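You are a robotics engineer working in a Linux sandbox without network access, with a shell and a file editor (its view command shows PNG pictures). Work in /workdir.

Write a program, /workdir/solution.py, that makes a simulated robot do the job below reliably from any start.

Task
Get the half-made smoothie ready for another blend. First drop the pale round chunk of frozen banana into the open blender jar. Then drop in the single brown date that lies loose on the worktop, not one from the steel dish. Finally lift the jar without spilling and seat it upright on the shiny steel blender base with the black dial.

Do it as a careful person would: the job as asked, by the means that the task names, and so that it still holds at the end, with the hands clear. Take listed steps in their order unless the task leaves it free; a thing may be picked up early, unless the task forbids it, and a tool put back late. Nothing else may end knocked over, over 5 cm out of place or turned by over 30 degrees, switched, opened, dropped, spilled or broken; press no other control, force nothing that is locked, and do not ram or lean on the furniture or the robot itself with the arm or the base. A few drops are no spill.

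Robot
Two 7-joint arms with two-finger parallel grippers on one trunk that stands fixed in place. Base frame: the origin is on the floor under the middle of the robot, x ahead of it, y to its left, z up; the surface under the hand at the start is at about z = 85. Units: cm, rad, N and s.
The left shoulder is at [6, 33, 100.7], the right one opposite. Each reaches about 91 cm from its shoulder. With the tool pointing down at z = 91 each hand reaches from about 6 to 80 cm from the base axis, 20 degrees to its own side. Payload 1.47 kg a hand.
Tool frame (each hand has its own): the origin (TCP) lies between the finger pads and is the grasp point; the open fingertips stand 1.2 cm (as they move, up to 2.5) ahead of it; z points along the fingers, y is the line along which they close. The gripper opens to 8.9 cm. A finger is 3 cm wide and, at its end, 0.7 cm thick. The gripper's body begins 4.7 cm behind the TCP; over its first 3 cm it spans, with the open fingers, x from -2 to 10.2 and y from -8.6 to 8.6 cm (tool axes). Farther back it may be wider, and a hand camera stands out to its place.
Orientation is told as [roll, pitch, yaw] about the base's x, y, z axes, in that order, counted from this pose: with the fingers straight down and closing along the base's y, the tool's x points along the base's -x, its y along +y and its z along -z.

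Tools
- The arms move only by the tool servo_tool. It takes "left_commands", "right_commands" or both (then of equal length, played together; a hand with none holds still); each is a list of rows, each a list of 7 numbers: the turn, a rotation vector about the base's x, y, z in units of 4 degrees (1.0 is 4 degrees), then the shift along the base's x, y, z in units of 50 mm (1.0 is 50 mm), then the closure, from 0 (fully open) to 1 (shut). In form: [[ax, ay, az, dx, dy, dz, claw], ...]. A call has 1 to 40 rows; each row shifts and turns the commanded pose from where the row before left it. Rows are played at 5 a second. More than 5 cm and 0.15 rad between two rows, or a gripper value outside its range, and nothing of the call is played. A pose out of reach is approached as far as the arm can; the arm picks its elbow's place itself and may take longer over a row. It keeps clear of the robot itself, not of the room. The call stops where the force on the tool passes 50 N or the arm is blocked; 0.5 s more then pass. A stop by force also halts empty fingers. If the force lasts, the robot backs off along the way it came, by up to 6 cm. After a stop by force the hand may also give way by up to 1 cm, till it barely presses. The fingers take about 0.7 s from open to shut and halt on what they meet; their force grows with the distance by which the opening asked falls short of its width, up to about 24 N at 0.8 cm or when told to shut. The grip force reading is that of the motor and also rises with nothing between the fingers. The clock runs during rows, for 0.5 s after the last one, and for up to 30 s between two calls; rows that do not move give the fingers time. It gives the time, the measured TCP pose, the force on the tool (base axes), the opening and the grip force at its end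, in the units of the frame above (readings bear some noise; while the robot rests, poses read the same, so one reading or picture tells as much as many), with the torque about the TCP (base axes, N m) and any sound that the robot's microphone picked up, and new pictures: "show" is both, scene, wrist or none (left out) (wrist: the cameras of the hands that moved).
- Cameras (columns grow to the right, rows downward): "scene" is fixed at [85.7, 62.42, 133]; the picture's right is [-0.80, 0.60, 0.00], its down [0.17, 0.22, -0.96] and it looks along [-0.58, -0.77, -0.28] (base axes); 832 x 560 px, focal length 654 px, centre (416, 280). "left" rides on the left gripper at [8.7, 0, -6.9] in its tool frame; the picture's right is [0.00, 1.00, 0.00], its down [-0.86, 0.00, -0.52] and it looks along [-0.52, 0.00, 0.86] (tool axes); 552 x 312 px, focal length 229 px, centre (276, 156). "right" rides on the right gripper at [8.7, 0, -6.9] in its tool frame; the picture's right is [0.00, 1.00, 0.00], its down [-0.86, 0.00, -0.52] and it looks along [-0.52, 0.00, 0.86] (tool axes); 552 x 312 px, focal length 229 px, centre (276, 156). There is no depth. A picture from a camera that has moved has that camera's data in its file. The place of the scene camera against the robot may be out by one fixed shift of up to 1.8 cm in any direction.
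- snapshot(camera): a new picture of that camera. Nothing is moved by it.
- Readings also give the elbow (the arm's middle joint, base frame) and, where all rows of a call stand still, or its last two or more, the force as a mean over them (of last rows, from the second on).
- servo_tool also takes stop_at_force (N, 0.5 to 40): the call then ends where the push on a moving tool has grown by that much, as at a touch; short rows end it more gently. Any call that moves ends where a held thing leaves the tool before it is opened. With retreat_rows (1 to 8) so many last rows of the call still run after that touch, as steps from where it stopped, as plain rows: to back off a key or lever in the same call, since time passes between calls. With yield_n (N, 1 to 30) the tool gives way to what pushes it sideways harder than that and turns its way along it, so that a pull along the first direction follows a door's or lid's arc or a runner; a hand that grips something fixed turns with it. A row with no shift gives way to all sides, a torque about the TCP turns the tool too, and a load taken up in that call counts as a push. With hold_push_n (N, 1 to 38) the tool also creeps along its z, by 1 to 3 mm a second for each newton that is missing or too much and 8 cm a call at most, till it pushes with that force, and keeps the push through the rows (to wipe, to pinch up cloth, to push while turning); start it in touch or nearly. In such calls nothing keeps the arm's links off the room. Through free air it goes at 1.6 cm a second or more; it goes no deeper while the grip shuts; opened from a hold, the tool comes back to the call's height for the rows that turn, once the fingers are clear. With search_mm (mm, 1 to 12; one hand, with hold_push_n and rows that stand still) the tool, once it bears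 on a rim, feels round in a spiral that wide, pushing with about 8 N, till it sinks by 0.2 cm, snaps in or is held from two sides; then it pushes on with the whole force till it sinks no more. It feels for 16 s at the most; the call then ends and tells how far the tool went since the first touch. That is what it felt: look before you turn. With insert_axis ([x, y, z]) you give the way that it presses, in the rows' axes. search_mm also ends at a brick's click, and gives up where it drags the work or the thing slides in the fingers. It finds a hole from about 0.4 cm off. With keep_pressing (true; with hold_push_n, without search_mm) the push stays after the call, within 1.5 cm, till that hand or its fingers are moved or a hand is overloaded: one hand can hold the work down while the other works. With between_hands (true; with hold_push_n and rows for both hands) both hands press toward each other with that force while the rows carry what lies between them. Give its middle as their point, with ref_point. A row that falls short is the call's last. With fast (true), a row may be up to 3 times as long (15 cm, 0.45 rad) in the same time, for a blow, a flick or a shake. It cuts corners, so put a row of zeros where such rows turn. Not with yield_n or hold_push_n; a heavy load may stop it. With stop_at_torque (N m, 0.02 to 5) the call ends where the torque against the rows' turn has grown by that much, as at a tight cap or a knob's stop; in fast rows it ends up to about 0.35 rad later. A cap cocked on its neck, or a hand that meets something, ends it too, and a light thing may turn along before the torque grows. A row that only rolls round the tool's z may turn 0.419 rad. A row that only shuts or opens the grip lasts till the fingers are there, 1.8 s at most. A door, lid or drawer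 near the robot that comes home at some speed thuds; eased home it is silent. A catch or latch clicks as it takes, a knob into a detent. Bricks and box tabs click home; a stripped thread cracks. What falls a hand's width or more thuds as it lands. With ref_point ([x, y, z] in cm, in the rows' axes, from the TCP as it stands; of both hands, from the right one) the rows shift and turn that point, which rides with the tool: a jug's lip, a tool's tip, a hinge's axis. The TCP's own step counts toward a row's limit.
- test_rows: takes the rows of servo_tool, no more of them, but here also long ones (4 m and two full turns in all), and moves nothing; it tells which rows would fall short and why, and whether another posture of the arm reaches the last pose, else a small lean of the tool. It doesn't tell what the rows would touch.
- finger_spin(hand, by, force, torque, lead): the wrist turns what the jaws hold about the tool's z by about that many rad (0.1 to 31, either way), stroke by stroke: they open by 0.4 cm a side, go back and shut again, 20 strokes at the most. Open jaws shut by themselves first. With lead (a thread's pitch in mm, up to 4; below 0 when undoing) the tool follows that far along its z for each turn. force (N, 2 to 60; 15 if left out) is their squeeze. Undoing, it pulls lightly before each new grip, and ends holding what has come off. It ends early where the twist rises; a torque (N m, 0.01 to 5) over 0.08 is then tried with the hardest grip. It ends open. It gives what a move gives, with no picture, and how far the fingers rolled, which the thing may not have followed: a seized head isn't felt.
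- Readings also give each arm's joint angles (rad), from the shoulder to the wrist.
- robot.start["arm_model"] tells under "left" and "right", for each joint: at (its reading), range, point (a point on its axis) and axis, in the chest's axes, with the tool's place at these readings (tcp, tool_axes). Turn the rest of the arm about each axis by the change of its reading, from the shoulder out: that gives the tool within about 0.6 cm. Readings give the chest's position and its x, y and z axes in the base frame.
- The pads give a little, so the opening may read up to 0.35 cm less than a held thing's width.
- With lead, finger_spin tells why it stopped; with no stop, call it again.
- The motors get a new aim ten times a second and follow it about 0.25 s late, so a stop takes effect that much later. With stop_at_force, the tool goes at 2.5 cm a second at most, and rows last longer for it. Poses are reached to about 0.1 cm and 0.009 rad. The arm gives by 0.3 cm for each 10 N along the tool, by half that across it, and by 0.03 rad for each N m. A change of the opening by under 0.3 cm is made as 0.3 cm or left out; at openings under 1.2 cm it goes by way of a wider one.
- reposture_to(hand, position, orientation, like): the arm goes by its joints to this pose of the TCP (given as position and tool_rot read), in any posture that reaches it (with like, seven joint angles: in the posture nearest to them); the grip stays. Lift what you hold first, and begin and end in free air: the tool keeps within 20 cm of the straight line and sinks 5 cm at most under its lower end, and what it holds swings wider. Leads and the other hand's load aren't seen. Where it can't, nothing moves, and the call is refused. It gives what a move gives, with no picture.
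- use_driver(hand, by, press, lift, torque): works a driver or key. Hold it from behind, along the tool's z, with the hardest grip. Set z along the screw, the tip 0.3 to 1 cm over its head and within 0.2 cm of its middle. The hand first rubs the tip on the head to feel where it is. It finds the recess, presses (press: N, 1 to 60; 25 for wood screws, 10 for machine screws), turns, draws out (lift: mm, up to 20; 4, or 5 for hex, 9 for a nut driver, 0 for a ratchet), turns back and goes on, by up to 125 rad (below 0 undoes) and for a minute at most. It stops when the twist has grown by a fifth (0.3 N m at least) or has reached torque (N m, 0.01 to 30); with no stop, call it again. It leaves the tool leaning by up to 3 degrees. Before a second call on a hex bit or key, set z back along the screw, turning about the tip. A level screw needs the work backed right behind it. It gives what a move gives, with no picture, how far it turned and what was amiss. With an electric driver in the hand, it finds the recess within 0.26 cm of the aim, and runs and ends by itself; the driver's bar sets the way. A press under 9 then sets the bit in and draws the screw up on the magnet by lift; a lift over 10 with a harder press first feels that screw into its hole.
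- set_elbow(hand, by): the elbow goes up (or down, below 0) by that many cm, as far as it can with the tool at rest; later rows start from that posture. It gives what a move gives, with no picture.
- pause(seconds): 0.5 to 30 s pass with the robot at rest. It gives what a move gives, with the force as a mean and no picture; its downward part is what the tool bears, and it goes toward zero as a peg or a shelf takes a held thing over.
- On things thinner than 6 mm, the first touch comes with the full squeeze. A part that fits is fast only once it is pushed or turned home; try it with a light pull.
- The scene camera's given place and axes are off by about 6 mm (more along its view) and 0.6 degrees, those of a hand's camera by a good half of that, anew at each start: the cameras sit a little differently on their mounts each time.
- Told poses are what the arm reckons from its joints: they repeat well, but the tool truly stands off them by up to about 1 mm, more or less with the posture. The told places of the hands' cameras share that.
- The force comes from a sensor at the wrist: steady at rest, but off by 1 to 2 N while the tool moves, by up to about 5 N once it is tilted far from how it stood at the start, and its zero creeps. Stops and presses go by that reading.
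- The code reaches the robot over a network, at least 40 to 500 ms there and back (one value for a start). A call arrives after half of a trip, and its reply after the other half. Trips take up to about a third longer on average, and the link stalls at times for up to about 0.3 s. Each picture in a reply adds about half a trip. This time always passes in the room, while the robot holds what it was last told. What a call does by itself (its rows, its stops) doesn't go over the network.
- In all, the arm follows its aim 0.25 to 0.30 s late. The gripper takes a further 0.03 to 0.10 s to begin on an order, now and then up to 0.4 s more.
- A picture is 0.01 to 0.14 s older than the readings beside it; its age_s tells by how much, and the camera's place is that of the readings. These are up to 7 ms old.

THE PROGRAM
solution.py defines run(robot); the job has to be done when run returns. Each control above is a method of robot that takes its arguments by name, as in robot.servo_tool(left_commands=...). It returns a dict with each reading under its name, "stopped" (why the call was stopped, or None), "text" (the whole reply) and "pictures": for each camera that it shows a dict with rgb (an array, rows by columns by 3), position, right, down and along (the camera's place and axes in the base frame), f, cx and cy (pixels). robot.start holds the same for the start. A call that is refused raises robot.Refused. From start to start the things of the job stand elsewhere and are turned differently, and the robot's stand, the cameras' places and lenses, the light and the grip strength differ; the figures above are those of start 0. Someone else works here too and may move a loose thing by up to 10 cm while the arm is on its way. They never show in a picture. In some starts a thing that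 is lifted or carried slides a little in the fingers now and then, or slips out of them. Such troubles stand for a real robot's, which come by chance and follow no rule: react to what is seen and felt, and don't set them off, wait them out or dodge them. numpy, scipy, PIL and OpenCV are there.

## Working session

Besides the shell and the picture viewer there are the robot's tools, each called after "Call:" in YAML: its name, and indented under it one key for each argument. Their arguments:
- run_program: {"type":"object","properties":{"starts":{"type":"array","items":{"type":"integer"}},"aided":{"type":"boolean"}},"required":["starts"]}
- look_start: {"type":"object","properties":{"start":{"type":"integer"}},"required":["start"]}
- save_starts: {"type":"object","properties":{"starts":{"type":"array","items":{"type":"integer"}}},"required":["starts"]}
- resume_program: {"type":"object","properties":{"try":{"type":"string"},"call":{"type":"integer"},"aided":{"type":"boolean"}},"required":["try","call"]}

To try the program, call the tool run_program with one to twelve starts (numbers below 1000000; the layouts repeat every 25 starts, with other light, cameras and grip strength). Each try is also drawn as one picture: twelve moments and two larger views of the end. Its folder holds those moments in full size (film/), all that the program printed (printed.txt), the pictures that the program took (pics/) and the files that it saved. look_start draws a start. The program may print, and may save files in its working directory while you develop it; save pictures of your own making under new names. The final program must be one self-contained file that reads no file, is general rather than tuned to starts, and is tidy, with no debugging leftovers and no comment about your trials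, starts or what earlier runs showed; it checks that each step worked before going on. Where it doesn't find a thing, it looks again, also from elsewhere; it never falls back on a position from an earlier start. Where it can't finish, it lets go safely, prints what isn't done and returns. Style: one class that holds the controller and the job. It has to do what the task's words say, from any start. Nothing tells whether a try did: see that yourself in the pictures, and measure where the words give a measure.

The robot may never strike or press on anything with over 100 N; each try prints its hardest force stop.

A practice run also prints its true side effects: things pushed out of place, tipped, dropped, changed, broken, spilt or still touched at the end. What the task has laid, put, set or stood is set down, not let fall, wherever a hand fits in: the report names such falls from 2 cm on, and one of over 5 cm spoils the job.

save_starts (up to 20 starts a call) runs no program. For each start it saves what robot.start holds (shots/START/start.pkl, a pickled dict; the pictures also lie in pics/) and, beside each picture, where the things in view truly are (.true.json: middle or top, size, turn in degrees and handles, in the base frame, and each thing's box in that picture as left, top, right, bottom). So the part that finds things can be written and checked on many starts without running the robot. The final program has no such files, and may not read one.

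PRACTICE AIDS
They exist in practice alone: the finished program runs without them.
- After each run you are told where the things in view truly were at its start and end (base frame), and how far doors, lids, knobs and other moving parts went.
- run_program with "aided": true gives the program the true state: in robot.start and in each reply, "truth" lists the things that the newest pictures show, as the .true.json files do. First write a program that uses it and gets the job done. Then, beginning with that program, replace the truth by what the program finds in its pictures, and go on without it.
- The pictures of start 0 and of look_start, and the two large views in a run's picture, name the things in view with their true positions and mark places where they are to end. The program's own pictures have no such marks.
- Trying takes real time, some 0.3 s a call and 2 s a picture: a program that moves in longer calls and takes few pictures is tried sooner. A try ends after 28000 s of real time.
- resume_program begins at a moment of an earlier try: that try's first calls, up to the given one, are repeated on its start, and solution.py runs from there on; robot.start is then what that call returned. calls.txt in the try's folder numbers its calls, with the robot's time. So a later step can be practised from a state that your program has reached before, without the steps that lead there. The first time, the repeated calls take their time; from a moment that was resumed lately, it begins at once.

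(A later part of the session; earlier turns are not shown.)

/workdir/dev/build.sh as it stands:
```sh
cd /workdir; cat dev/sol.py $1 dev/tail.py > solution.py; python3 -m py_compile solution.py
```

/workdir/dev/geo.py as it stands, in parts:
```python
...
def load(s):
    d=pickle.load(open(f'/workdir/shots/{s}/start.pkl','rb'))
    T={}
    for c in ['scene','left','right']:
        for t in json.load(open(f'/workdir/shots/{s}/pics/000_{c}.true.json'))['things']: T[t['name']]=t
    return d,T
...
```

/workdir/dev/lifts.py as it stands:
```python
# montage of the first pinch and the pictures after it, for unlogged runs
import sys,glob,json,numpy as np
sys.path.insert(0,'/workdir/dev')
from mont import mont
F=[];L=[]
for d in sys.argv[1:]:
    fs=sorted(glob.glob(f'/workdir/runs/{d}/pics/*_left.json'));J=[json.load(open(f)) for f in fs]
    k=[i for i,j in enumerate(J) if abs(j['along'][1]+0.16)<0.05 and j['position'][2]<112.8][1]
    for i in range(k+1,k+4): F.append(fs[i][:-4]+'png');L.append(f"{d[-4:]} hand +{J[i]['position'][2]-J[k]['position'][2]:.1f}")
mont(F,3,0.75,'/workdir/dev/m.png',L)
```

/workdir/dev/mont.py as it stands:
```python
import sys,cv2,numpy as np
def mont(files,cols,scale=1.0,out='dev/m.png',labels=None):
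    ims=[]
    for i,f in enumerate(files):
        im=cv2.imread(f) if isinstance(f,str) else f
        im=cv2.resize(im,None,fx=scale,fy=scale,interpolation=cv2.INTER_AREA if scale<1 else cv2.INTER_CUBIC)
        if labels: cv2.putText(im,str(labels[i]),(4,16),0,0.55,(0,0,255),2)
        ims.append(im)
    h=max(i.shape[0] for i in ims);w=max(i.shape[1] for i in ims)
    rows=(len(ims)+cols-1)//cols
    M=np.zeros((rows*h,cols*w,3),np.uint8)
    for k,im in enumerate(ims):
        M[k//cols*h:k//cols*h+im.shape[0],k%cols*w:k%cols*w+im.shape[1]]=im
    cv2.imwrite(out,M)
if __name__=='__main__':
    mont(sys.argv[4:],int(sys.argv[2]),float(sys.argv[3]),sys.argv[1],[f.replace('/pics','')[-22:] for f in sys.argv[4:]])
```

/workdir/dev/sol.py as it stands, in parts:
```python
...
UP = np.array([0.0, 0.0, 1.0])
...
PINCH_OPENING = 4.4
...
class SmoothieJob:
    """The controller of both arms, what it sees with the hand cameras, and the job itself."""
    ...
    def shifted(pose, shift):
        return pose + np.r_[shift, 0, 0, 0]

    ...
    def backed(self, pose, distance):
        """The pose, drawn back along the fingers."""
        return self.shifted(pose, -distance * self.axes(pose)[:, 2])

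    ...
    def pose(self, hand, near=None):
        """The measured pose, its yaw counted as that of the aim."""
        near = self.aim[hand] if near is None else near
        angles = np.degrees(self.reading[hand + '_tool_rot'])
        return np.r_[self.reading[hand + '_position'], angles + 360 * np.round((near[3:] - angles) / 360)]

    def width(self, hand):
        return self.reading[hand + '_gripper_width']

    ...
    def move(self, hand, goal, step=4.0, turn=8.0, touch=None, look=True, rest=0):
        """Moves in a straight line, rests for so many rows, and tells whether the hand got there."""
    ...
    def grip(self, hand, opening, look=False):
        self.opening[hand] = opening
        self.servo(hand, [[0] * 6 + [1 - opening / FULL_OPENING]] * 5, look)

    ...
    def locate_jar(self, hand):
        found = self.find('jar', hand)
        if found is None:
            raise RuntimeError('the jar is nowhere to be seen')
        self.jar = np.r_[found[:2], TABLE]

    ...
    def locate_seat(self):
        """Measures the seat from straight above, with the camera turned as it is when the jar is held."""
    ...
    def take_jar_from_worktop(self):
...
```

Call:
run_program:
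  starts: [1036,1037,1038,1039,1040,1041,1042,1043,1044,1045,1046,1047]

```text
start 1036: the program ran to its end; ended at 156 s after 50 calls; force stops 0; side effects: none; picture: runs/025_start1036/film.png
truly, at the start (base frame, cm): frozen banana chunk middle [57.2, 46.3, 86.2], turned -88.0 degrees; blender jar middle [43.0, 4.4, 94.4], turned -98.0 degrees; pitted date middle [55.5, -35.5, 85.8], turned -13.0 degrees; blender seat top [73.8, 11.9, 97.4], turned -90.0 degrees
truly, at the end (base frame, cm): blender jar middle [73.8, 12.0, 106.8], turned -99.0 degrees
truly, parts that move: blender speed dial turns from 0 (shut) to 100 (open) degrees: 0 at the start, 0 to 0 on the way, 0 at the end; blender drive coupling turns from 0 (shut) to 360 (open) degrees: 0 at the start, 0 to 0 on the way, -0 at the end; food processor dial turns from 0 (shut) to 60 (open) degrees: 0 at the start, 0 to 0 on the way, 0 at the end; pulse button slides from 0 (shut) to 3 (open) mm: -0 at the start, -0 to -0 on the way, -0 at the end; microwave power dial turns from 0 (shut) to 180 (open) degrees: 180 at the start, 180 to 180 on the way, 180 at the end; microwave door turns from 0 (shut) to 100 (open) degrees: 0 at the start, 0 to 0 on the way, 0 at the end; microwave timer dial turns from 0 (shut) to 300 (open) degrees: 0 at the start, 0 to 0 on the way, 0 at the end; right cupboard door turns from 0 (shut) to 108 (open) degrees: 0 at the start, 0 to 0 on the way, 0 at the end
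Done: the banana and the date are in the jar, and the jar is seated on its base.

start 1037: the program ran to its end; ended at 161 s after 55 calls; force stops 0; side effects: none; picture: runs/025_start1037/film.png
truly, at the start (base frame, cm): frozen banana chunk middle [44.9, 38.9, 86.2], turned 134.0 degrees; blender jar middle [38.7, 3.5, 94.4], turned -69.0 degrees; pitted date middle [55.3, -7.2, 85.8], turned -121.0 degrees; blender seat top [68.8, 11.9, 97.4], turned -90.0 degrees; blender speed dial middle [61.7, 7.1, 89.0], turned to 0.0 degrees (shut 0.0, open 100.0); blender drive coupling middle [68.8, 11.9, 96.8], turned to 0.0 degrees (shut 0.0, open 360.0)
truly, at the end (base frame, cm): blender jar middle [68.9, 11.9, 106.8], turned -70.0 degrees; blender seat top [68.8, 11.9, 97.4], turned -90.0 degrees; plastic milk jug middle [66.1, 40.5, 92.5], turned 120.0 degrees
truly, parts that move: blender speed dial turns from 0 (shut) to 100 (open) degrees: 0 at the start, 0 to 0 on the way, 0 at the end; blender drive coupling turns from 0 (shut) to 360 (open) degrees: 0 at the start, 0 to 0 on the way, 0 at the end; food processor dial turns from 0 (shut) to 60 (open) degrees: 0 at the start, 0 to 0 on the way, 0 at the end; pulse button slides from 0 (shut) to 3 (open) mm: -0 at the start, -0 to -0 on the way, -0 at the end; left cupboard door turns from 0 (shut) to 108 (open) degrees: 0 at the start, 0 to 0 on the way, 0 at the end; microwave door turns from 0 (shut) to 100 (open) degrees: 0 at the start, 0 to 0 on the way, 0 at the end
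Done: the banana and the date are in the jar, and the jar is seated on its base.

start 1038: the program ran to its end; ended at 167 s after 51 calls; force stops 0; side effects: none; picture: runs/025_start1038/film.png
truly, at the start (base frame, cm): frozen banana chunk middle [30.5, 27.5, 86.2], turned 144.0 degrees; blender jar middle [47.4, -2.5, 94.4], turned 0.0 degrees; pitted date middle [40.0, -45.5, 85.8], turned 111.0 degrees; blender seat top [63.8, 6.9, 97.4], turned -90.0 degrees; blender drive coupling middle [63.8, 6.9, 96.8], turned to 0.0 degrees (shut 0.0, open 360.0); blender speed dial middle [56.7, 2.1, 89.0], turned to 0.0 degrees (shut 0.0, open 100.0); blender base middle [63.8, 6.9, 91.9], turned -90.0 degrees; plastic milk jug middle [61.1, 35.5, 92.5], turned 120.0 degrees
truly, at the end (base frame, cm): blender jar middle [63.8, 7.0, 106.8], turned 0.0 degrees; blender seat top [63.8, 6.9, 97.4], turned -90.0 degrees; plastic milk jug middle [61.1, 35.5, 92.5], turned 120.0 degrees; tall glass middle [59.0, 48.0, 91.8], turned -90.0 degrees
truly, parts that move: blender drive coupling turns from 0 (shut) to 360 (open) degrees: 0 at the start, 0 to 0 on the way, -0 at the end; blender speed dial turns from 0 (shut) to 100 (open) degrees: 0 at the start, 0 to 0 on the way, 0 at the end; microwave door turns from 0 (shut) to 100 (open) degrees: 0 at the start, 0 to 0 on the way, 0 at the end; food processor dial turns from 0 (shut) to 60 (open) degrees: 0 at the start, 0 to 0 on the way, 0 at the end
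Done: the banana and the date are in the jar, and the jar is seated on its base.

start 1039: the program ran to its end; ended at 149 s after 52 calls; force stops 0; side effects: none; picture: runs/025_start1039/film.png
truly, at the start (base frame, cm): frozen banana chunk middle [33.5, 41.8, 86.2], turned 89.0 degrees; blender jar middle [39.9, -0.4, 94.4], turned 60.0 degrees; pitted date middle [46.8, -15.7, 85.8], turned -16.0 degrees; blender seat top [68.8, 6.9, 97.4], turned -90.0 degrees; blender speed dial middle [61.7, 2.1, 89.0], turned to 0.0 degrees (shut 0.0, open 100.0); blender drive coupling middle [68.8, 6.9, 96.8], turned to 0.0 degrees (shut 0.0, open 360.0)
truly, at the end (base frame, cm): blender jar middle [68.7, 7.0, 106.8], turned 57.0 degrees; plastic milk jug middle [66.1, 35.5, 92.5], turned 120.0 degrees; tall glass middle [64.0, 48.0, 91.8], turned -90.0 degrees
truly, parts that move: blender speed dial turns from 0 (shut) to 100 (open) degrees: 0 at the start, 0 to 0 on the way, 0 at the end; blender drive coupling turns from 0 (shut) to 360 (open) degrees: 0 at the start, 0 to 0 on the way, 0 at the end; microwave door turns from 0 (shut) to 100 (open) degrees: 0 at the start, 0 to 0 on the way, 0 at the end; food processor dial turns from 0 (shut) to 60 (open) degrees: 0 at the start, 0 to 0 on the way, 0 at the end
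Done: the banana and the date are in the jar, and the jar is seated on its base.

start 1040: the program ran to its end; ended at 162 s after 56 calls; force stops 0; side effects: none; picture: runs/025_start1040/film.png
truly, at the start (base frame, cm): frozen banana chunk middle [45.3, 34.3, 86.2], turned -61.0 degrees; blender jar middle [42.3, 19.2, 94.4], turned -54.0 degrees; pitted date middle [54.9, -10.3, 85.8], turned -67.0 degrees; blender seat top [68.7, 11.9, 97.4], turned -90.0 degrees
truly, at the end (base frame, cm): blender jar middle [68.8, 11.9, 106.8], turned -53.0 degrees; blender seat top [68.7, 11.9, 97.4], turned -90.0 degrees; plastic milk jug middle [66.1, 40.5, 92.5], turned 120.0 degrees
truly, parts that move: blender drive coupling turns from 0 (shut) to 360 (open) degrees: 0 at the start, 0 to 0 on the way, 0 at the end; blender speed dial turns from 0 (shut) to 100 (open) degrees: 0 at the start, 0 to 0 on the way, 0 at the end; microwave door turns from 0 (shut) to 100 (open) degrees: 0 at the start, 0 to 0 on the way, 0 at the end; food processor dial turns from 0 (shut) to 60 (open) degrees: 0 at the start, 0 to 0 on the way, 0 at the end
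Done: the banana and the date are in the jar, and the jar is seated on its base.

start 1041: the program ran to its end; ended at 168 s after 61 calls; force stops 0; side effects: none; picture: runs/025_start1041/film.png
truly, at the start (base frame, cm): frozen banana chunk middle [47.5, 21.6, 86.2], turned 156.0 degrees; blender jar middle [43.3, 2.5, 94.4], turned 83.0 degrees; pitted date middle [41.6, -41.0, 85.8], turned 49.0 degrees; blender seat top [68.8, 6.9, 97.4], turned -90.0 degrees
truly, at the end (base frame, cm): blender jar middle [68.8, 6.9, 106.8], turned 81.0 degrees; plastic milk jug middle [66.1, 35.5, 92.5], turned 120.0 degrees; tall glass middle [64.0, 48.0, 91.8], turned -90.0 degrees
truly, parts that move: blender drive coupling turns from 0 (shut) to 360 (open) degrees: 0 at the start, 0 to 0 on the way, -0 at the end; blender speed dial turns from 0 (shut) to 100 (open) degrees: 0 at the start, 0 to 0 on the way, 0 at the end; microwave power dial turns from 0 (shut) to 180 (open) degrees: 180 at the start, 180 to 180 on the way, 180 at the end; microwave timer dial turns from 0 (shut) to 300 (open) degrees: 0 at the start, 0 to 0 on the way, 0 at the end; microwave door turns from 0 (shut) to 100 (open) degrees: 0 at the start, 0 to 0 on the way, 0 at the end; food processor dial turns from 0 (shut) to 60 (open) degrees: 0 at the start, 0 to 0 on the way, 0 at the end
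The jar slipped out of the fingers; some smoothie may have been spilt.
Done: the banana and the date are in the jar, and the jar is seated on its base.

start 1042: the program ran to its end; ended at 152 s after 54 calls; force stops 0; side effects: none; picture: runs/025_start1042/film.png
truly, at the start (base frame, cm): frozen banana chunk middle [53.1, 44.3, 86.2], turned 144.0 degrees; blender jar middle [49.2, 7.0, 94.4], turned -91.0 degrees; pitted date middle [55.3, -41.7, 85.8], turned -98.0 degrees; blender seat top [68.8, 6.9, 97.4], turned -90.0 degrees
truly, at the end (base frame, cm): blender jar middle [68.6, 6.9, 106.8], turned -94.0 degrees; plastic milk jug middle [66.1, 35.5, 92.5], turned 120.0 degrees; tall glass middle [64.0, 48.0, 91.8], turned -90.0 degrees
truly, parts that move: blender drive coupling turns from 0 (shut) to 360 (open) degrees: 0 at the start, 0 to 0 on the way, 0 at the end; blender speed dial turns from 0 (shut) to 100 (open) degrees: 0 at the start, 0 to 0 on the way, 0 at the end; food processor dial turns from 0 (shut) to 60 (open) degrees: 0 at the start, 0 to 0 on the way, 0 at the end; pulse button slides from 0 (shut) to 3 (open) mm: -0 at the start, -0 to -0 on the way, -0 at the end; kitchen scale tare button slides from 0 (shut) to 2 (open) mm: -0 at the start, -0 to -0 on the way, -0 at the end; microwave power dial turns from 0 (shut) to 180 (open) degrees: 180 at the start, 180 to 180 on the way, 180 at the end; microwave door turns from 0 (shut) to 100 (open) degrees: 0 at the start, 0 to 0 on the way, 0 at the end; microwave timer dial turns from 0 (shut) to 300 (open) degrees: 0 at the start, 0 to 0 on the way, 0 at the end
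Done: the banana and the date are in the jar, and the jar is seated on its base.

start 1043: the program ran to its end; ended at 156 s after 53 calls; force stops 0; side effects: none; picture: runs/025_start1043/film.png
truly, at the start (base frame, cm): frozen banana chunk middle [39.6, 40.8, 86.2], turned 57.0 degrees; blender jar middle [43.1, -12.0, 94.4], turned 4.0 degrees; pitted date middle [54.6, -10.2, 85.8], turned 62.0 degrees; blender seat top [73.8, 6.9, 97.4], turned -90.0 degrees
truly, at the end (base frame, cm): blender jar middle [73.8, 7.0, 106.8], turned 0.0 degrees; blender seat top [73.8, 6.9, 97.4], turned -90.0 degrees
truly, parts that move: blender drive coupling turns from 0 (shut) to 360 (open) degrees: 0 at the start, 0 to 0 on the way, 0 at the end; blender speed dial turns from 0 (shut) to 100 (open) degrees: 0 at the start, 0 to 0 on the way, 0 at the end; microwave door turns from 0 (shut) to 100 (open) degrees: 0 at the start, 0 to 0 on the way, 0 at the end; right cupboard door turns from 0 (shut) to 108 (open) degrees: 0 at the start, 0 to 0 on the way, 0 at the end; food processor dial turns from 0 (shut) to 60 (open) degrees: 0 at the start, 0 to 0 on the way, 0 at the end
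Done: the banana and the date are in the jar, and the jar is seated on its base.

start 1044: the program ran to its end; ended at 151 s after 52 calls; force stops 0; side effects: none; picture: runs/025_start1044/film.png
truly, at the start (base frame, cm): frozen banana chunk middle [41.5, 31.9, 86.2], turned 45.0 degrees; blender jar middle [43.7, 12.1, 94.4], turned 55.0 degrees; pitted date middle [43.8, -27.7, 85.8], turned -158.0 degrees; blender seat top [68.8, 6.9, 97.4], turned -90.0 degrees
truly, at the end (base frame, cm): blender jar middle [68.8, 7.0, 106.8], turned 56.0 degrees; plastic milk jug middle [66.1, 35.5, 92.5], turned 120.0 degrees; tall glass middle [64.0, 48.0, 91.8], turned -90.0 degrees
truly, parts that move: blender drive coupling turns from 0 (shut) to 360 (open) degrees: 0 at the start, 0 to 0 on the way, 0 at the end; blender speed dial turns from 0 (shut) to 100 (open) degrees: 0 at the start, 0 to 0 on the way, 0 at the end; microwave door turns from 0 (shut) to 100 (open) degrees: 0 at the start, 0 to 0 on the way, 0 at the end; food processor dial turns from 0 (shut) to 60 (open) degrees: 0 at the start, 0 to 0 on the way, 0 at the end
Done: the banana and the date are in the jar, and the jar is seated on its base.

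start 1045: the program ran to its end; ended at 180 s after 58 calls; force stops 0; side effects: none; picture: runs/025_start1045/film.png
truly, at the start (base frame, cm): frozen banana chunk middle [51.0, 12.8, 86.2], turned 46.0 degrees; blender jar middle [46.0, 0.4, 94.4], turned 175.0 degrees; pitted date middle [35.9, -41.8, 85.8], turned -111.0 degrees; blender seat top [68.8, 6.9, 97.4], turned -90.0 degrees
truly, at the end (base frame, cm): blender jar middle [68.8, 6.8, 106.8], turned 173.0 degrees; blender seat top [68.8, 6.9, 97.4], turned -90.0 degrees; plastic milk jug middle [66.1, 35.5, 92.5], turned 120.0 degrees; tall glass middle [64.0, 48.0, 91.8], turned -90.0 degrees
truly, parts that move: blender drive coupling turns from 0 (shut) to 360 (open) degrees: 0 at the start, 0 to 0 on the way, -0 at the end; blender speed dial turns from 0 (shut) to 100 (open) degrees: 0 at the start, 0 to 0 on the way, 0 at the end; food processor dial turns from 0 (shut) to 60 (open) degrees: 0 at the start, 0 to 0 on the way, 0 at the end; pulse button slides from 0 (shut) to 3 (open) mm: -0 at the start, -0 to -0 on the way, -0 at the end; left cupboard door turns from 0 (shut) to 108 (open) degrees: 0 at the start, 0 to 0 on the way, 0 at the end; right cupboard door turns from 0 (shut) to 108 (open) degrees: 0 at the start, 0 to 0 on the way, 0 at the end
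Done: the banana and the date are in the jar, and the jar is seated on its base.

start 1046: the program ran to its end; ended at 185 s after 60 calls; force stops 0; side effects: none; picture: runs/025_start1046/film.png
truly, at the start (base frame, cm): frozen banana chunk middle [57.7, 40.3, 86.2], turned 147.0 degrees; blender jar middle [53.3, -12.7, 94.4], turned -120.0 degrees; pitted date middle [52.5, -50.6, 85.8], turned -7.0 degrees; blender seat top [73.8, 6.9, 97.4], turned -90.0 degrees
truly, at the end (base frame, cm): blender jar middle [73.8, 6.9, 106.8], turned -119.0 degrees
truly, parts that move: blender drive coupling turns from 0 (shut) to 360 (open) degrees: 0 at the start, 0 to 0 on the way, -0 at the end; blender speed dial turns from 0 (shut) to 100 (open) degrees: 0 at the start, 0 to 0 on the way, 0 at the end; food processor dial turns from 0 (shut) to 60 (open) degrees: 0 at the start, 0 to 0 on the way, 0 at the end; pulse button slides from 0 (shut) to 3 (open) mm: -0 at the start, -0 to -0 on the way, -0 at the end; kitchen scale tare button slides from 0 (shut) to 2 (open) mm: -0 at the start, -0 to -0 on the way, -0 at the end; microwave door turns from 0 (shut) to 100 (open) degrees: 0 at the start, 0 to 0 on the way, 0 at the end; microwave power dial turns from 0 (shut) to 180 (open) degrees: 180 at the start, 180 to 180 on the way, 180 at the end; microwave timer dial turns from 0 (shut) to 300 (open) degrees: 0 at the start, 0 to 0 on the way, 0 at the end
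Done: the banana and the date are in the jar, and the jar is seated on its base.

start 1047: the program ran to its end; ended at 161 s after 51 calls; force stops 0; side effects: none; picture: runs/025_start1047/film.png
truly, at the start (base frame, cm): frozen banana chunk middle [41.9, 38.1, 86.2], turned 107.0 degrees; blender jar middle [49.8, 8.2, 94.4], turned 146.0 degrees; pitted date middle [45.4, -13.4, 85.8], turned -101.0 degrees; blender seat top [68.8, 6.9, 97.4], turned -90.0 degrees
truly, at the end (base frame, cm): blender jar middle [68.8, 7.0, 106.8], turned 148.0 degrees; blender seat top [68.7, 6.9, 97.4], turned -90.0 degrees; plastic milk jug middle [66.1, 35.5, 92.5], turned 120.0 degrees; tall glass middle [64.0, 48.0, 91.8], turned -90.0 degrees
truly, parts that move: blender drive coupling turns from 0 (shut) to 360 (open) degrees: 0 at the start, 0 to 0 on the way, 0 at the end; blender speed dial turns from 0 (shut) to 100 (open) degrees: 0 at the start, 0 to 0 on the way, 0 at the end; food processor dial turns from 0 (shut) to 60 (open) degrees: 0 at the start, 0 to 0 on the way, 0 at the end; pulse button slides from 0 (shut) to 3 (open) mm: -0 at the start, -0 to -0 on the way, -0 at the end; microwave door turns from 0 (shut) to 100 (open) degrees: 0 at the start, 0 to 0 on the way, 0 at the end; right cupboard door turns from 0 (shut) to 108 (open) degrees: 0 at the start, 0 to 0 on the way, 0 at the end
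Done: the banana and the date are in the jar, and the jar is seated on its base.
```

Call:
run_program:
  starts: [1048,1049,1050,1051,1052,1053,1054,1055,1056,1057,1058,1059]

```text
start 1048: the program ran to its end; ended at 172 s after 52 calls; force stops 0; side effects: none; picture: runs/026_start1048/film.png
truly, at the start (base frame, cm): frozen banana chunk middle [52.4, 33.7, 86.2], turned 1.0 degrees; blender jar middle [40.5, 15.3, 94.4], turned -30.0 degrees; pitted date middle [50.5, -21.6, 85.8], turned 142.0 degrees; blender seat top [68.8, 6.9, 97.4], turned -90.0 degrees
truly, at the end (base frame, cm): blender jar middle [68.7, 6.8, 106.8], turned -30.0 degrees; plastic milk jug middle [66.1, 35.5, 92.5], turned 120.0 degrees; tall glass middle [64.0, 48.0, 91.8], turned -90.0 degrees
truly, parts that move: blender drive coupling turns from 0 (shut) to 360 (open) degrees: 0 at the start, 0 to 0 on the way, 0 at the end; blender speed dial turns from 0 (shut) to 100 (open) degrees: 0 at the start, 0 to 0 on the way, 0 at the end; microwave door turns from 0 (shut) to 100 (open) degrees: 0 at the start, 0 to 0 on the way, 0 at the end
Done: the banana and the date are in the jar, and the jar is seated on its base.

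start 1049: the program ran to its end; ended at 165 s after 50 calls; force stops 0; side effects: none; picture: runs/026_start1049/film.png
truly, at the start (base frame, cm): frozen banana chunk middle [52.7, 47.9, 86.2], turned 13.0 degrees; blender jar middle [43.9, -5.4, 94.4], turned 34.0 degrees; pitted date middle [58.6, -32.8, 85.8], turned 159.0 degrees; blender seat top [73.8, 6.9, 97.4], turned -90.0 degrees
truly, at the end (base frame, cm): blender jar middle [73.8, 7.1, 106.8], turned 29.0 degrees
truly, parts that move: blender drive coupling turns from 0 (shut) to 360 (open) degrees: 0 at the start, 0 to 0 on the way, -0 at the end; blender speed dial turns from 0 (shut) to 100 (open) degrees: 0 at the start, 0 to 0 on the way, 0 at the end; microwave door turns from 0 (shut) to 100 (open) degrees: 0 at the start, 0 to 0 on the way, 0 at the end; microwave timer dial turns from 0 (shut) to 300 (open) degrees: 0 at the start, 0 to 0 on the way, 0 at the end; right cupboard door turns from 0 (shut) to 108 (open) degrees: 0 at the start, 0 to 0 on the way, 0 at the end; food processor dial turns from 0 (shut) to 60 (open) degrees: 0 at the start, 0 to 0 on the way, 0 at the end
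Done: the banana and the date are in the jar, and the jar is seated on its base.

start 1050: the program ran to its end; ended at 165 s after 60 calls; force stops 0; side effects: something was spilt; picture: runs/026_start1050/film.png
truly, at the start (base frame, cm): frozen banana chunk middle [34.3, 20.9, 86.2], turned 88.0 degrees; blender jar middle [47.2, 12.4, 94.4], turned 128.0 degrees; pitted date middle [51.4, -16.6, 85.8], turned -65.0 degrees; blender seat top [68.8, 11.9, 97.4], turned -90.0 degrees
truly, at the end (base frame, cm): blender jar middle [68.8, 11.8, 106.8], turned 118.0 degrees; blender seat top [68.8, 11.9, 97.4], turned -90.0 degrees; plastic milk jug middle [66.1, 40.5, 92.5], turned 120.0 degrees
truly, parts that move: blender drive coupling turns from 0 (shut) to 360 (open) degrees: 0 at the start, 0 to 0 on the way, 0 at the end; blender speed dial turns from 0 (shut) to 100 (open) degrees: 0 at the start, 0 to 0 on the way, 0 at the end; microwave door turns from 0 (shut) to 100 (open) degrees: 0 at the start, 0 to 0 on the way, 0 at the end; food processor dial turns from 0 (shut) to 60 (open) degrees: 0 at the start, 0 to 0 on the way, 0 at the end
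The jar slipped out of the fingers; some smoothie may have been spilt.
Done: the banana and the date are in the jar, and the jar is seated on its base.

start 1051: the program ran to its end; ended at 197 s after 65 calls; force stops 0; side effects: none; picture: runs/026_start1051/film.png
truly, at the start (base frame, cm): frozen banana chunk middle [51.0, 24.2, 86.2], turned 141.0 degrees; blender jar middle [45.9, -4.4, 94.4], turned 45.0 degrees; pitted date middle [53.8, -34.8, 85.8], turned 0.0 degrees; blender seat top [68.8, 11.9, 97.4], turned -90.0 degrees; blender drive coupling middle [68.8, 11.9, 96.8], turned to 0.0 degrees (shut 0.0, open 360.0); blender speed dial middle [61.7, 7.1, 89.0], turned to 0.0 degrees (shut 0.0, open 100.0); blender base middle [68.8, 11.9, 91.9], turned -90.0 degrees
truly, at the end (base frame, cm): blender jar middle [68.7, 11.9, 106.8], turned 45.0 degrees; blender seat top [68.8, 11.9, 97.4], turned -90.0 degrees; plastic milk jug middle [66.1, 40.5, 92.5], turned 120.0 degrees
truly, parts that move: blender drive coupling turns from 0 (shut) to 360 (open) degrees: 0 at the start, 0 to 0 on the way, -0 at the end; blender speed dial turns from 0 (shut) to 100 (open) degrees: 0 at the start, 0 to 0 on the way, 0 at the end; microwave power dial turns from 0 (shut) to 180 (open) degrees: 180 at the start, 180 to 180 on the way, 180 at the end; microwave door turns from 0 (shut) to 100 (open) degrees: 0 at the start, 0 to 0 on the way, 0 at the end; microwave timer dial turns from 0 (shut) to 300 (open) degrees: 0 at the start, 0 to 0 on the way, 0 at the end; food processor dial turns from 0 (shut) to 60 (open) degrees: 0 at the start, 0 to 0 on the way, 0 at the end
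Done: the banana and the date are in the jar, and the jar is seated on its base.

start 1052: the program ran to its end; ended at 175 s after 52 calls; force stops 0; side effects: none; picture: runs/026_start1052/film.png
truly, at the start (base frame, cm): frozen banana chunk middle [59.2, 31.8, 86.2], turned 103.0 degrees; blender jar middle [44.3, -3.7, 94.4], turned -18.0 degrees; pitted date middle [56.5, -34.4, 85.8], turned -70.0 degrees; blender seat top [73.8, 6.9, 97.4], turned -90.0 degrees
truly, at the end (base frame, cm): blender jar middle [73.8, 7.1, 106.8], turned -17.0 degrees
truly, parts that move: blender drive coupling turns from 0 (shut) to 360 (open) degrees: 0 at the start, 0 to 0 on the way, 0 at the end; blender speed dial turns from 0 (shut) to 100 (open) degrees: 0 at the start, 0 to 0 on the way, 0 at the end; microwave door turns from 0 (shut) to 100 (open) degrees: 0 at the start, 0 to 0 on the way, 0 at the end; microwave power dial turns from 0 (shut) to 180 (open) degrees: 180 at the start, 180 to 180 on the way, 180 at the end; right cupboard door turns from 0 (shut) to 108 (open) degrees: 0 at the start, 0 to 0 on the way, 0 at the end; food processor dial turns from 0 (shut) to 60 (open) degrees: 0 at the start, 0 to 0 on the way, 0 at the end
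Done: the banana and the date are in the jar, and the jar is seated on its base.

start 1053: the program ran to its end; ended at 157 s after 53 calls; force stops 0; side effects: none; picture: runs/026_start1053/film.png
truly, at the start (base frame, cm): frozen banana chunk middle [58.2, 52.6, 86.2], turned 9.0 degrees; blender jar middle [51.6, 11.0, 94.4], turned 128.0 degrees; pitted date middle [50.4, -8.9, 85.8], turned 17.0 degrees; blender seat top [73.8, 6.9, 97.4], turned -90.0 degrees
truly, at the end (base frame, cm): blender jar middle [73.8, 7.0, 106.8], turned 125.0 degrees
truly, parts that move: blender drive coupling turns from 0 (shut) to 360 (open) degrees: 0 at the start, 0 to 0 on the way, 0 at the end; blender speed dial turns from 0 (shut) to 100 (open) degrees: 0 at the start, 0 to 0 on the way, 0 at the end; kitchen scale tare button slides from 0 (shut) to 2 (open) mm: -0 at the start, -0 to -0 on the way, -0 at the end; third drawer slides from 0 (shut) to 475 (open) mm: 0 at the start, 0 to 0 on the way, 0 at the end; right cupboard door turns from 0 (shut) to 108 (open) degrees: 0 at the start, 0 to 0 on the way, 0 at the end; food processor dial turns from 0 (shut) to 60 (open) degrees: 0 at the start, 0 to 0 on the way, 0 at the end
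Done: the banana and the date are in the jar, and the jar is seated on its base.

start 1054: the program ran to its end; ended at 157 s after 52 calls; force stops 0; side effects: none; picture: runs/026_start1054/film.png
truly, at the start (base frame, cm): frozen banana chunk middle [44.7, 36.5, 86.2], turned -47.0 degrees; blender jar middle [40.7, 12.4, 94.4], turned -125.0 degrees; pitted date middle [36.5, -14.1, 85.8], turned 130.0 degrees; blender seat top [68.8, 6.9, 97.4], turned -90.0 degrees
truly, at the end (base frame, cm): blender jar middle [68.7, 7.1, 106.8], turned -126.0 degrees; plastic milk jug middle [66.1, 35.5, 92.5], turned 120.0 degrees; tall glass middle [64.0, 48.0, 91.8], turned -90.0 degrees
truly, parts that move: blender drive coupling turns from 0 (shut) to 360 (open) degrees: 0 at the start, 0 to 0 on the way, -0 at the end; blender speed dial turns from 0 (shut) to 100 (open) degrees: 0 at the start, 0 to 0 on the way, 0 at the end; food processor dial turns from 0 (shut) to 60 (open) degrees: 0 at the start, 0 to 0 on the way, 0 at the end
Done: the banana and the date are in the jar, and the jar is seated on its base.

start 1055: the program ran to its end; ended at 205 s after 60 calls; force stops 0; side effects: none; picture: runs/026_start1055/film.png
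truly, at the start (base frame, cm): frozen banana chunk middle [36.0, 18.0, 86.2], turned 85.0 degrees; blender jar middle [54.3, -17.2, 94.4], turned -72.0 degrees; pitted date middle [35.9, -18.6, 85.8], turned -84.0 degrees; blender seat top [68.8, 1.9, 97.4], turned -90.0 degrees
truly, at the end (base frame, cm): blender jar middle [68.8, 2.0, 106.8], turned -65.0 degrees; blender seat top [68.8, 1.9, 97.4], turned -90.0 degrees; plastic milk jug middle [66.1, 30.5, 92.5], turned 120.0 degrees; tall glass middle [64.0, 43.0, 91.8], turned -90.0 degrees
truly, parts that move: blender drive coupling turns from 0 (shut) to 360 (open) degrees: 0 at the start, 0 to 0 on the way, -0 at the end; blender speed dial turns from 0 (shut) to 100 (open) degrees: 0 at the start, 0 to 0 on the way, 0 at the end; microwave door turns from 0 (shut) to 100 (open) degrees: 0 at the start, 0 to 0 on the way, 0 at the end; right cupboard door turns from 0 (shut) to 108 (open) degrees: 0 at the start, 0 to 0 on the way, 0 at the end; food processor dial turns from 0 (shut) to 60 (open) degrees: 0 at the start, 0 to 0 on the way, 0 at the end
Done: the banana and the date are in the jar, and the jar is seated on its base.

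start 1056: the program ran to its end; ended at 184 s after 53 calls; force stops 0; side effects: none; picture: runs/026_start1056/film.png
truly, at the start (base frame, cm): frozen banana chunk middle [52.6, 14.2, 86.2], turned -73.0 degrees; blender jar middle [39.3, 2.4, 94.4], turned 55.0 degrees; pitted date middle [53.6, -46.4, 85.8], turned -94.0 degrees; blender seat top [68.8, 6.9, 97.4], turned -90.0 degrees; blender drive coupling middle [68.8, 6.9, 96.8], turned to 0.0 degrees (shut 0.0, open 360.0); blender speed dial middle [61.7, 2.1, 89.0], turned to 0.0 degrees (shut 0.0, open 100.0)
truly, at the end (base frame, cm): blender jar middle [68.7, 6.8, 106.8], turned 54.0 degrees; blender seat top [68.8, 6.9, 97.4], turned -90.0 degrees; plastic milk jug middle [66.1, 35.5, 92.5], turned 120.0 degrees; tall glass middle [64.0, 48.0, 91.8], turned -90.0 degrees
truly, parts that move: blender drive coupling turns from 0 (shut) to 360 (open) degrees: 0 at the start, 0 to 0 on the way, 0 at the end; blender speed dial turns from 0 (shut) to 100 (open) degrees: 0 at the start, 0 to 0 on the way, 0 at the end; microwave power dial turns from 0 (shut) to 180 (open) degrees: 180 at the start, 180 to 180 on the way, 180 at the end; microwave timer dial turns from 0 (shut) to 300 (open) degrees: 0 at the start, 0 to 0 on the way, 0 at the end; microwave door turns from 0 (shut) to 100 (open) degrees: 0 at the start, 0 to 0 on the way, 0 at the end; food processor dial turns from 0 (shut) to 60 (open) degrees: 0 at the start, 0 to 0 on the way, 0 at the end
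Done: the banana and the date are in the jar, and the jar is seated on its base.

start 1057: the program ran to its end; ended at 149 s after 52 calls; force stops 0; side effects: none; picture: runs/026_start1057/film.png
truly, at the start (base frame, cm): frozen banana chunk middle [38.8, 23.7, 86.2], turned -158.0 degrees; blender jar middle [40.0, 5.3, 94.4], turned 157.0 degrees; pitted date middle [53.0, -11.7, 85.8], turned 14.0 degrees; blender seat top [68.8, 11.9, 97.4], turned -90.0 degrees
truly, at the end (base frame, cm): blender jar middle [68.7, 12.1, 106.8], turned 156.0 degrees; plastic milk jug middle [66.1, 40.5, 92.5], turned 120.0 degrees
truly, parts that move: blender drive coupling turns from 0 (shut) to 360 (open) degrees: 0 at the start, 0 to 0 on the way, -0 at the end; blender speed dial turns from 0 (shut) to 100 (open) degrees: 0 at the start, 0 to 0 on the way, 0 at the end; microwave door turns from 0 (shut) to 100 (open) degrees: 0 at the start, 0 to 0 on the way, 0 at the end; food processor dial turns from 0 (shut) to 60 (open) degrees: 0 at the start, 0 to 0 on the way, 0 at the end
Done: the banana and the date are in the jar, and the jar is seated on its base.

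start 1058: the program ran to its end; ended at 199 s after 60 calls; force stops 0; side effects: none; picture: runs/026_start1058/film.png
truly, at the start (base frame, cm): frozen banana chunk middle [36.7, 24.6, 86.2], turned 87.0 degrees; blender jar middle [46.2, 10.5, 94.4], turned -113.0 degrees; pitted date middle [55.2, -24.4, 85.8], turned -147.0 degrees; blender seat top [68.8, 11.9, 97.4], turned -90.0 degrees
truly, at the end (base frame, cm): blender jar middle [68.8, 12.0, 106.8], turned -114.0 degrees; plastic milk jug middle [66.1, 40.5, 92.5], turned 120.0 degrees
truly, parts that move: blender drive coupling turns from 0 (shut) to 360 (open) degrees: 0 at the start, 0 to 0 on the way, 0 at the end; blender speed dial turns from 0 (shut) to 100 (open) degrees: 0 at the start, 0 to 0 on the way, 0 at the end; food processor dial turns from 0 (shut) to 60 (open) degrees: 0 at the start, 0 to 0 on the way, 0 at the end; microwave door turns from 0 (shut) to 100 (open) degrees: 0 at the start, 0 to 0 on the way, 0 at the end; microwave power dial turns from 0 (shut) to 180 (open) degrees: 180 at the start, 180 to 180 on the way, 180 at the end; microwave timer dial turns from 0 (shut) to 300 (open) degrees: 0 at the start, 0 to 0 on the way, 0 at the end
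The jar slipped out of the fingers; some smoothie may have been spilt.
Done: the banana and the date are in the jar, and the jar is seated on its base.

start 1059: the program ran to its end; ended at 175 s after 61 calls; force stops 0; side effects: none; picture: runs/026_start1059/film.png
truly, at the start (base frame, cm): frozen banana chunk middle [47.9, 28.0, 86.2], turned -167.0 degrees; blender jar middle [44.7, -5.2, 94.4], turned 7.0 degrees; pitted date middle [39.3, -29.3, 85.8], turned -19.0 degrees; blender seat top [73.8, 16.9, 97.4], turned -90.0 degrees
truly, at the end (base frame, cm): blender jar middle [73.7, 16.8, 106.8], turned 19.0 degrees
truly, parts that move: blender speed dial turns from 0 (shut) to 100 (open) degrees: 0 at the start, 0 to 0 on the way, 0 at the end; blender drive coupling turns from 0 (shut) to 360 (open) degrees: 0 at the start, 0 to 0 on the way, -0 at the end; left cupboard door turns from 0 (shut) to 108 (open) degrees: 0 at the start, 0 to 0 on the way, 0 at the end; right cupboard door turns from 0 (shut) to 108 (open) degrees: 0 at the start, 0 to 0 on the way, 0 at the end
The jar slipped out of the fingers; some smoothie may have been spilt.
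Done: the banana and the date are in the jar, and the jar is seated on its base.
```

```bash
cd /workdir; cat > dev/rel.py <<'E'
# per try: banana in the fingers at the jar's mouth, date likewise, jar after release on the base
import sys,glob,json,numpy as np,cv2
sys.path.insert(0,'/workdir/dev')
from mont import mont
F=[];L=[]
for d in sorted(sum((glob.glob(f'/workdir/runs/{p}') for p in sys.argv[1:]),[])):
    fs=sorted(glob.glob(d+'/pics/*.json'));fs=[f for f in fs if 'scene' not in f];J=[json.load(open(f)) for f in fs]
    k=[i for i,j in enumerate(J) if j['along'][2]<-0.998 and abs(j['position'][2]-114.75)<0.45]
    for i in k: F.append(cv2.imread(fs[i][:-4]+'png')[40:300,130:422]);L.append(f"{d[-4:]} {fs[i].split('_')[-1][:-5]}")
    lifts=sum(1 for a,b in zip(J,J[1:]) if abs(a['along'][1]+0.16)<0.05 and a['position'][2]<112.8 and 2<b['position'][2]-a['position'][2]<4)
    touches=sum(1 for a,b in zip(J,J[1:]) if a['position'][0]>62 and abs(a['along'][1]+0.16)<0.06 and a['position'][2]<127.5 and 0.45<a['position'][2]-b['position'][2]<2.6)
    print(d[-4:],'releases',len(k),'lifts',lifts,'lowerings',touches,end=' | ')
mont(F,6,0.72,'/workdir/dev/m.png',L)
E
python3 dev/rel.py '024_*' '025_*'; echo; python3 dev/rel.py '026_*'
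```

```text
1024 releases 2 lifts 1 lowerings 1 | 1025 releases 2 lifts 1 lowerings 0 | 1026 releases 2 lifts 1 lowerings 3 | 1027 releases 2 lifts 1 lowerings 1 | 1028 releases 2 lifts 1 lowerings 1 | 1029 releases 2 lifts 1 lowerings 0 | 1030 releases 2 lifts 1 lowerings 1 | 1031 releases 2 lifts 2 lowerings 1 | 1032 releases 2 lifts 1 lowerings 1 | 1033 releases 2 lifts 1 lowerings 1 | 1034 releases 2 lifts 2 lowerings 1 | 1035 releases 2 lifts 1 lowerings 1 | 1036 releases 2 lifts 1 lowerings 1 | 1037 releases 2 lifts 1 lowerings 2 | 1038 releases 2 lifts 1 lowerings 1 | 1039 releases 2 lifts 1 lowerings 1 | 1040 releases 2 lifts 1 lowerings 0 | 1041 releases 2 lifts 2 lowerings 1 | 1042 releases 2 lifts 1 lowerings 1 | 1043 releases 2 lifts 1 lowerings 1 | 1044 releases 2 lifts 1 lowerings 1 | 1045 releases 2 lifts 1 lowerings 2 | 1046 releases 2 lifts 2 lowerings 1 | 1047 releases 2 lifts 1 lowerings 1 | 
1048 releases 2 lifts 1 lowerings 1 | 1049 releases 2 lifts 1 lowerings 0 | 1050 releases 2 lifts 2 lowerings 1 | 1051 releases 2 lifts 2 lowerings 1 | 1052 releases 2 lifts 1 lowerings 1 | 1053 releases 2 lifts 1 lowerings 1 | 1054 releases 2 lifts 1 lowerings 1 | 1055 releases 2 lifts 2 lowerings 1 | 1056 releases 2 lifts 1 lowerings 1 | 1057 releases 2 lifts 1 lowerings 1 | 1058 releases 2 lifts 2 lowerings 1 | 1059 releases 2 lifts 2 lowerings 1 | 
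```

View /workdir/dev/m.png

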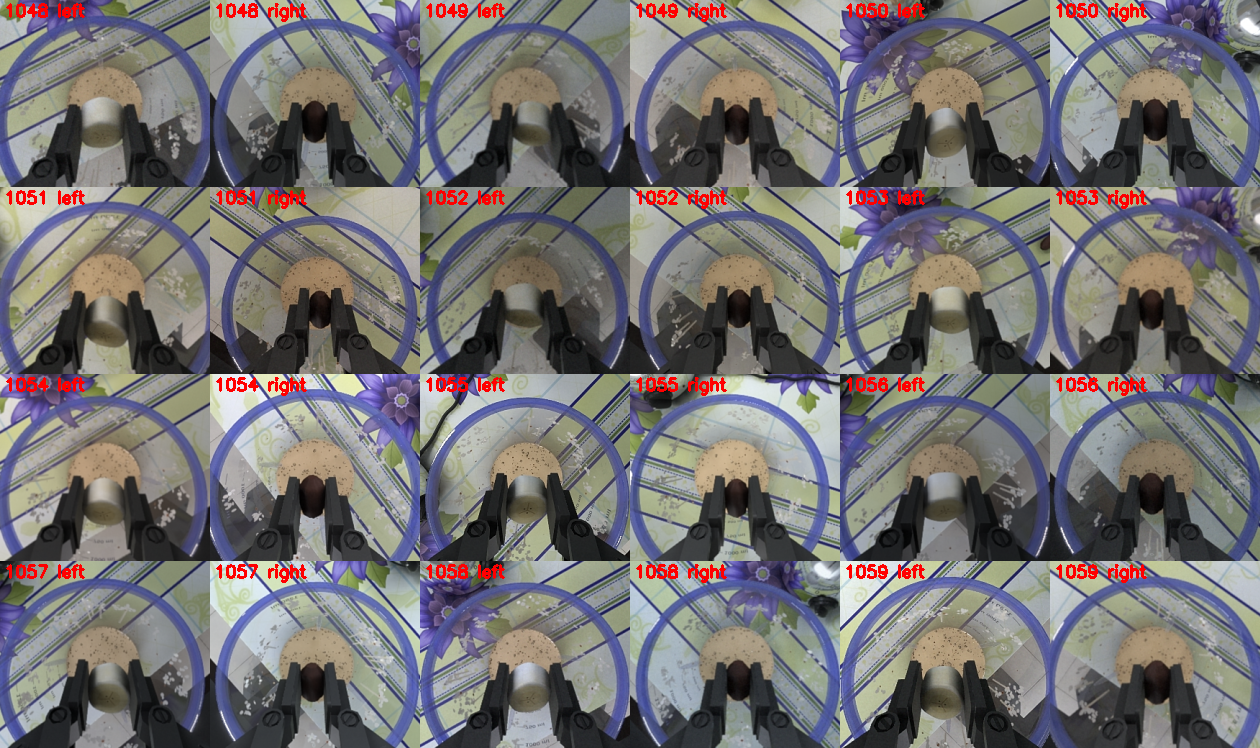

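```bash
cd /workdir; cp dev/sol.py dev/sol_v3.py; sed -i 's/range(k+1,k+4)/range(k+1,k+3)/; s/mont(F,3,0.75/mont(F,4,0.62/' dev/lifts.py; python3 dev/lifts.py 025_start1041 026_start1050 026_start1058 026_start1059 025_start1046 026_start1051 026_start1055
```

```text
(no output)
```

View /workdir/dev/m.png

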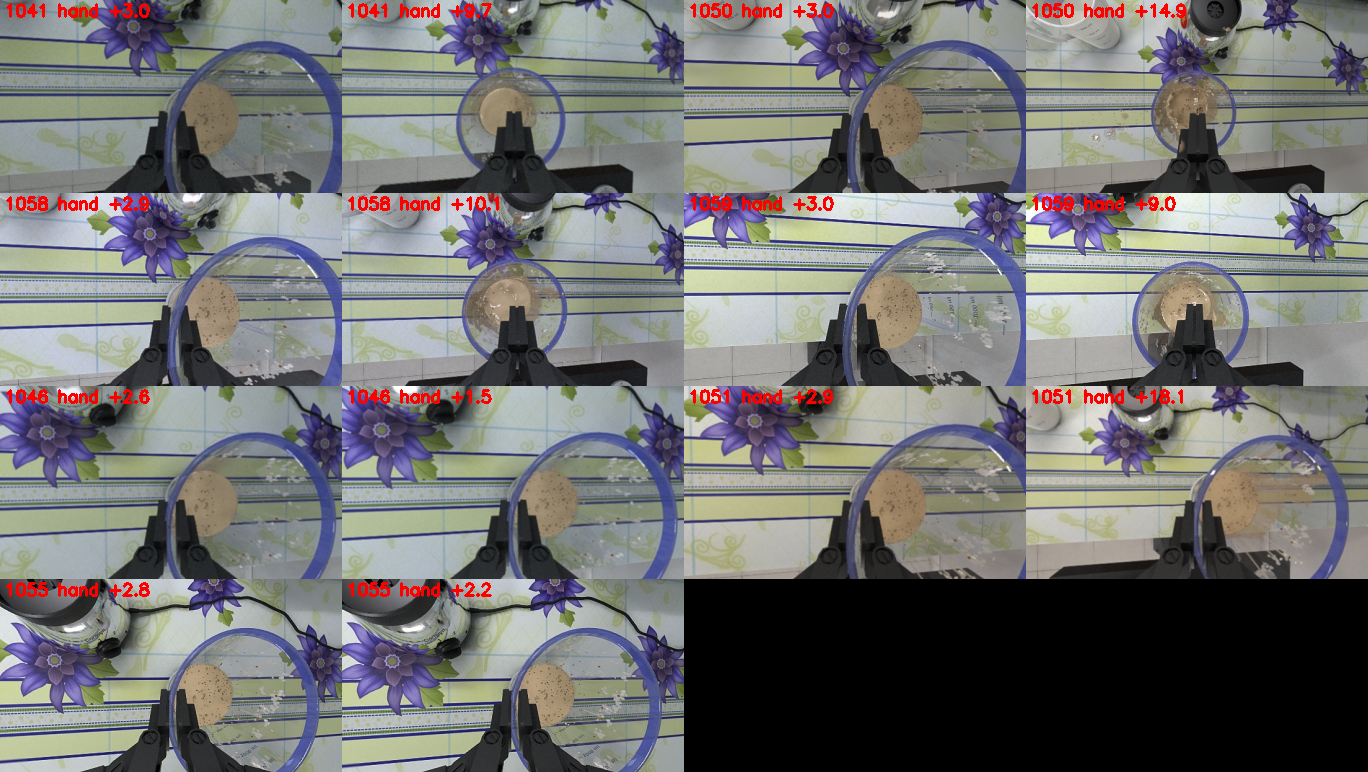

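```bash
cd /workdir && cat > dev/x4.py <<'E'

# experiment: how deep can the pinch go
def depth_test(job):
    job.locate_seat(); job.locate_jar('left')
    job.take_jar_from_worktop()
    job.grip('left', PINCH_OPENING)
    a0 = job.aim['left'].copy()
    down = np.array([0, -np.tan(np.radians(6.7)), -1])
    for w in (PINCH_OPENING, 2.0):
        job.grip('left', w)
        job.move('left', job.shifted(a0, 5 * down), step=0.2, touch=2.5)
        print('opening', w, 'touch after', (a0 - job.pose('left'))[:3].round(2), job.reading['left_force'], job.reading['left_wrist_torque'])
        job.move('left', a0, step=1)
    for d in (0, 0.8, 1.4, 2.0):
        job.grip('left', PINCH_OPENING)
        if not job.move('left', job.shifted(a0, d * down), step=0.3, touch=2.5): print('touch at', d); break
        job.grip('left', 0, look=True)
        print(d, 'closed', job.width('left'), job.reading['left_force'], job.reading['left_wrist_torque'])
        job.move('left', job.shifted(job.aim['left'], 2 * UP), step=1, rest=4)
        print(d, 'lifted', job.width('left'), job.reading['left_force'], job.reading['left_wrist_torque'], [(t.get('centre'), t.get('tilt')) for t in job.reading['truth'] if t['name'] == 'blender jar'])
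        job.move('left', job.shifted(job.aim['left'], -2 * UP), step=0.5)
    job.grip('left', PINCH_OPENING)
    job.move('left', job.backed(job.aim['left'], 12), step=2)
SmoothieJob.run = depth_test
E
sh dev/build.sh dev/x4.py; sed -n '33,42p' runs/026_start1048/calls.txt
```

```text
33 109.9 s servo_tool
34 111.4 s servo_tool
35 113.7 s servo_tool
36 116.0 s servo_tool
37 120.5 s servo_tool
38 124.5 s servo_tool
39 128.5 s servo_tool
40 132.2 s servo_tool
41 136.2 s servo_tool
42 139.1 s servo_tool
```

Call:
resume_program:
  try: "026_start1048"
  call: 38
  aided: true

```text
start 1048: the program ran to its end; ended at 197 s after 30 calls; force stops 0; side effects: none; picture: runs/027_start1048/film.png
truly, at the start (base frame, cm): frozen banana chunk middle [52.4, 33.7, 86.2], turned 1.0 degrees; blender jar middle [40.5, 15.3, 94.4], turned -30.0 degrees; pitted date middle [50.5, -21.6, 85.8], turned 142.0 degrees; blender seat top [68.8, 6.9, 97.4], turned -90.0 degrees
truly, at the end (base frame, cm): blender jar middle [40.4, 15.7, 94.4], turned -31.0 degrees; blender seat top [68.8, 6.9, 97.4], turned -90.0 degrees; plastic milk jug middle [66.1, 35.5, 92.5], turned 120.0 degrees; blender drive coupling middle [68.8, 6.9, 96.8], turned to 0.0 degrees (shut 0.0, open 360.0); blender speed dial middle [61.7, 2.1, 89.0], turned to 0.0 degrees (shut 0.0, open 100.0); blender base middle [68.8, 6.9, 91.9], turned -90.0 degrees; tall glass middle [64.0, 48.0, 91.8], turned -90.0 degrees
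truly, parts that move: blender drive coupling turns from 0 (shut) to 360 (open) degrees: 0 at the start, 0 to 0 on the way, 0 at the end; blender speed dial turns from 0 (shut) to 100 (open) degrees: 0 at the start, 0 to 0 on the way, 0 at the end; food processor dial turns from 0 (shut) to 60 (open) degrees: 0 at the start, 0 to 0 on the way, 0 at the end; top drawer slides from 0 (shut) to 475 (open) mm: 0 at the start, 0 to 0 on the way, 0 at the end; second drawer slides from 0 (shut) to 475 (open) mm: 0 at the start, 0 to 0 on the way, 0 at the end; microwave door turns from 0 (shut) to 100 (open) degrees: 0 at the start, 0 to 0 on the way, 0 at the end; right cupboard door turns from 0 (shut) to 108 (open) degrees: 0 at the start, 0 to 0 on the way, 0 at the end
opening 4.4 touch after [0.03 0.14 1.45] [0.2, 0.0, -0.1] [-0.01, 0.06, 0.0]
opening 2.0 touch after [0.05 0.15 1.42] [0.2, 0.2, 0.0] [-0.06, 0.06, -0.02]
0 closed 0.68 [0.5, -2.2, 0.0] [-0.08, 0.06, 0.03]
0 lifted 0.68 [0.3, 0.1, -7.6] [0.42, 0.09, -0.01] [([40.4, 15.7, 96.3], 1)]
0.8 closed 0.68 [-0.8, 0.7, 0.0] [-0.11, -0.01, -0.02]
0.8 lifted 0.68 [0.1, -0.1, -7.5] [0.45, 0.09, 0.01] [([40.3, 15.7, 96.3], 1)]
touch at 1.4
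t 196.9 {'find': '2/2', 'pick_up': '0/0', 'release_in_jar': '0/0', 'pinch_jar': '1/1', 'bring_jar_over_seat': '0/0', 'lower': '0/0', 'measure_held': '1/1'}
```

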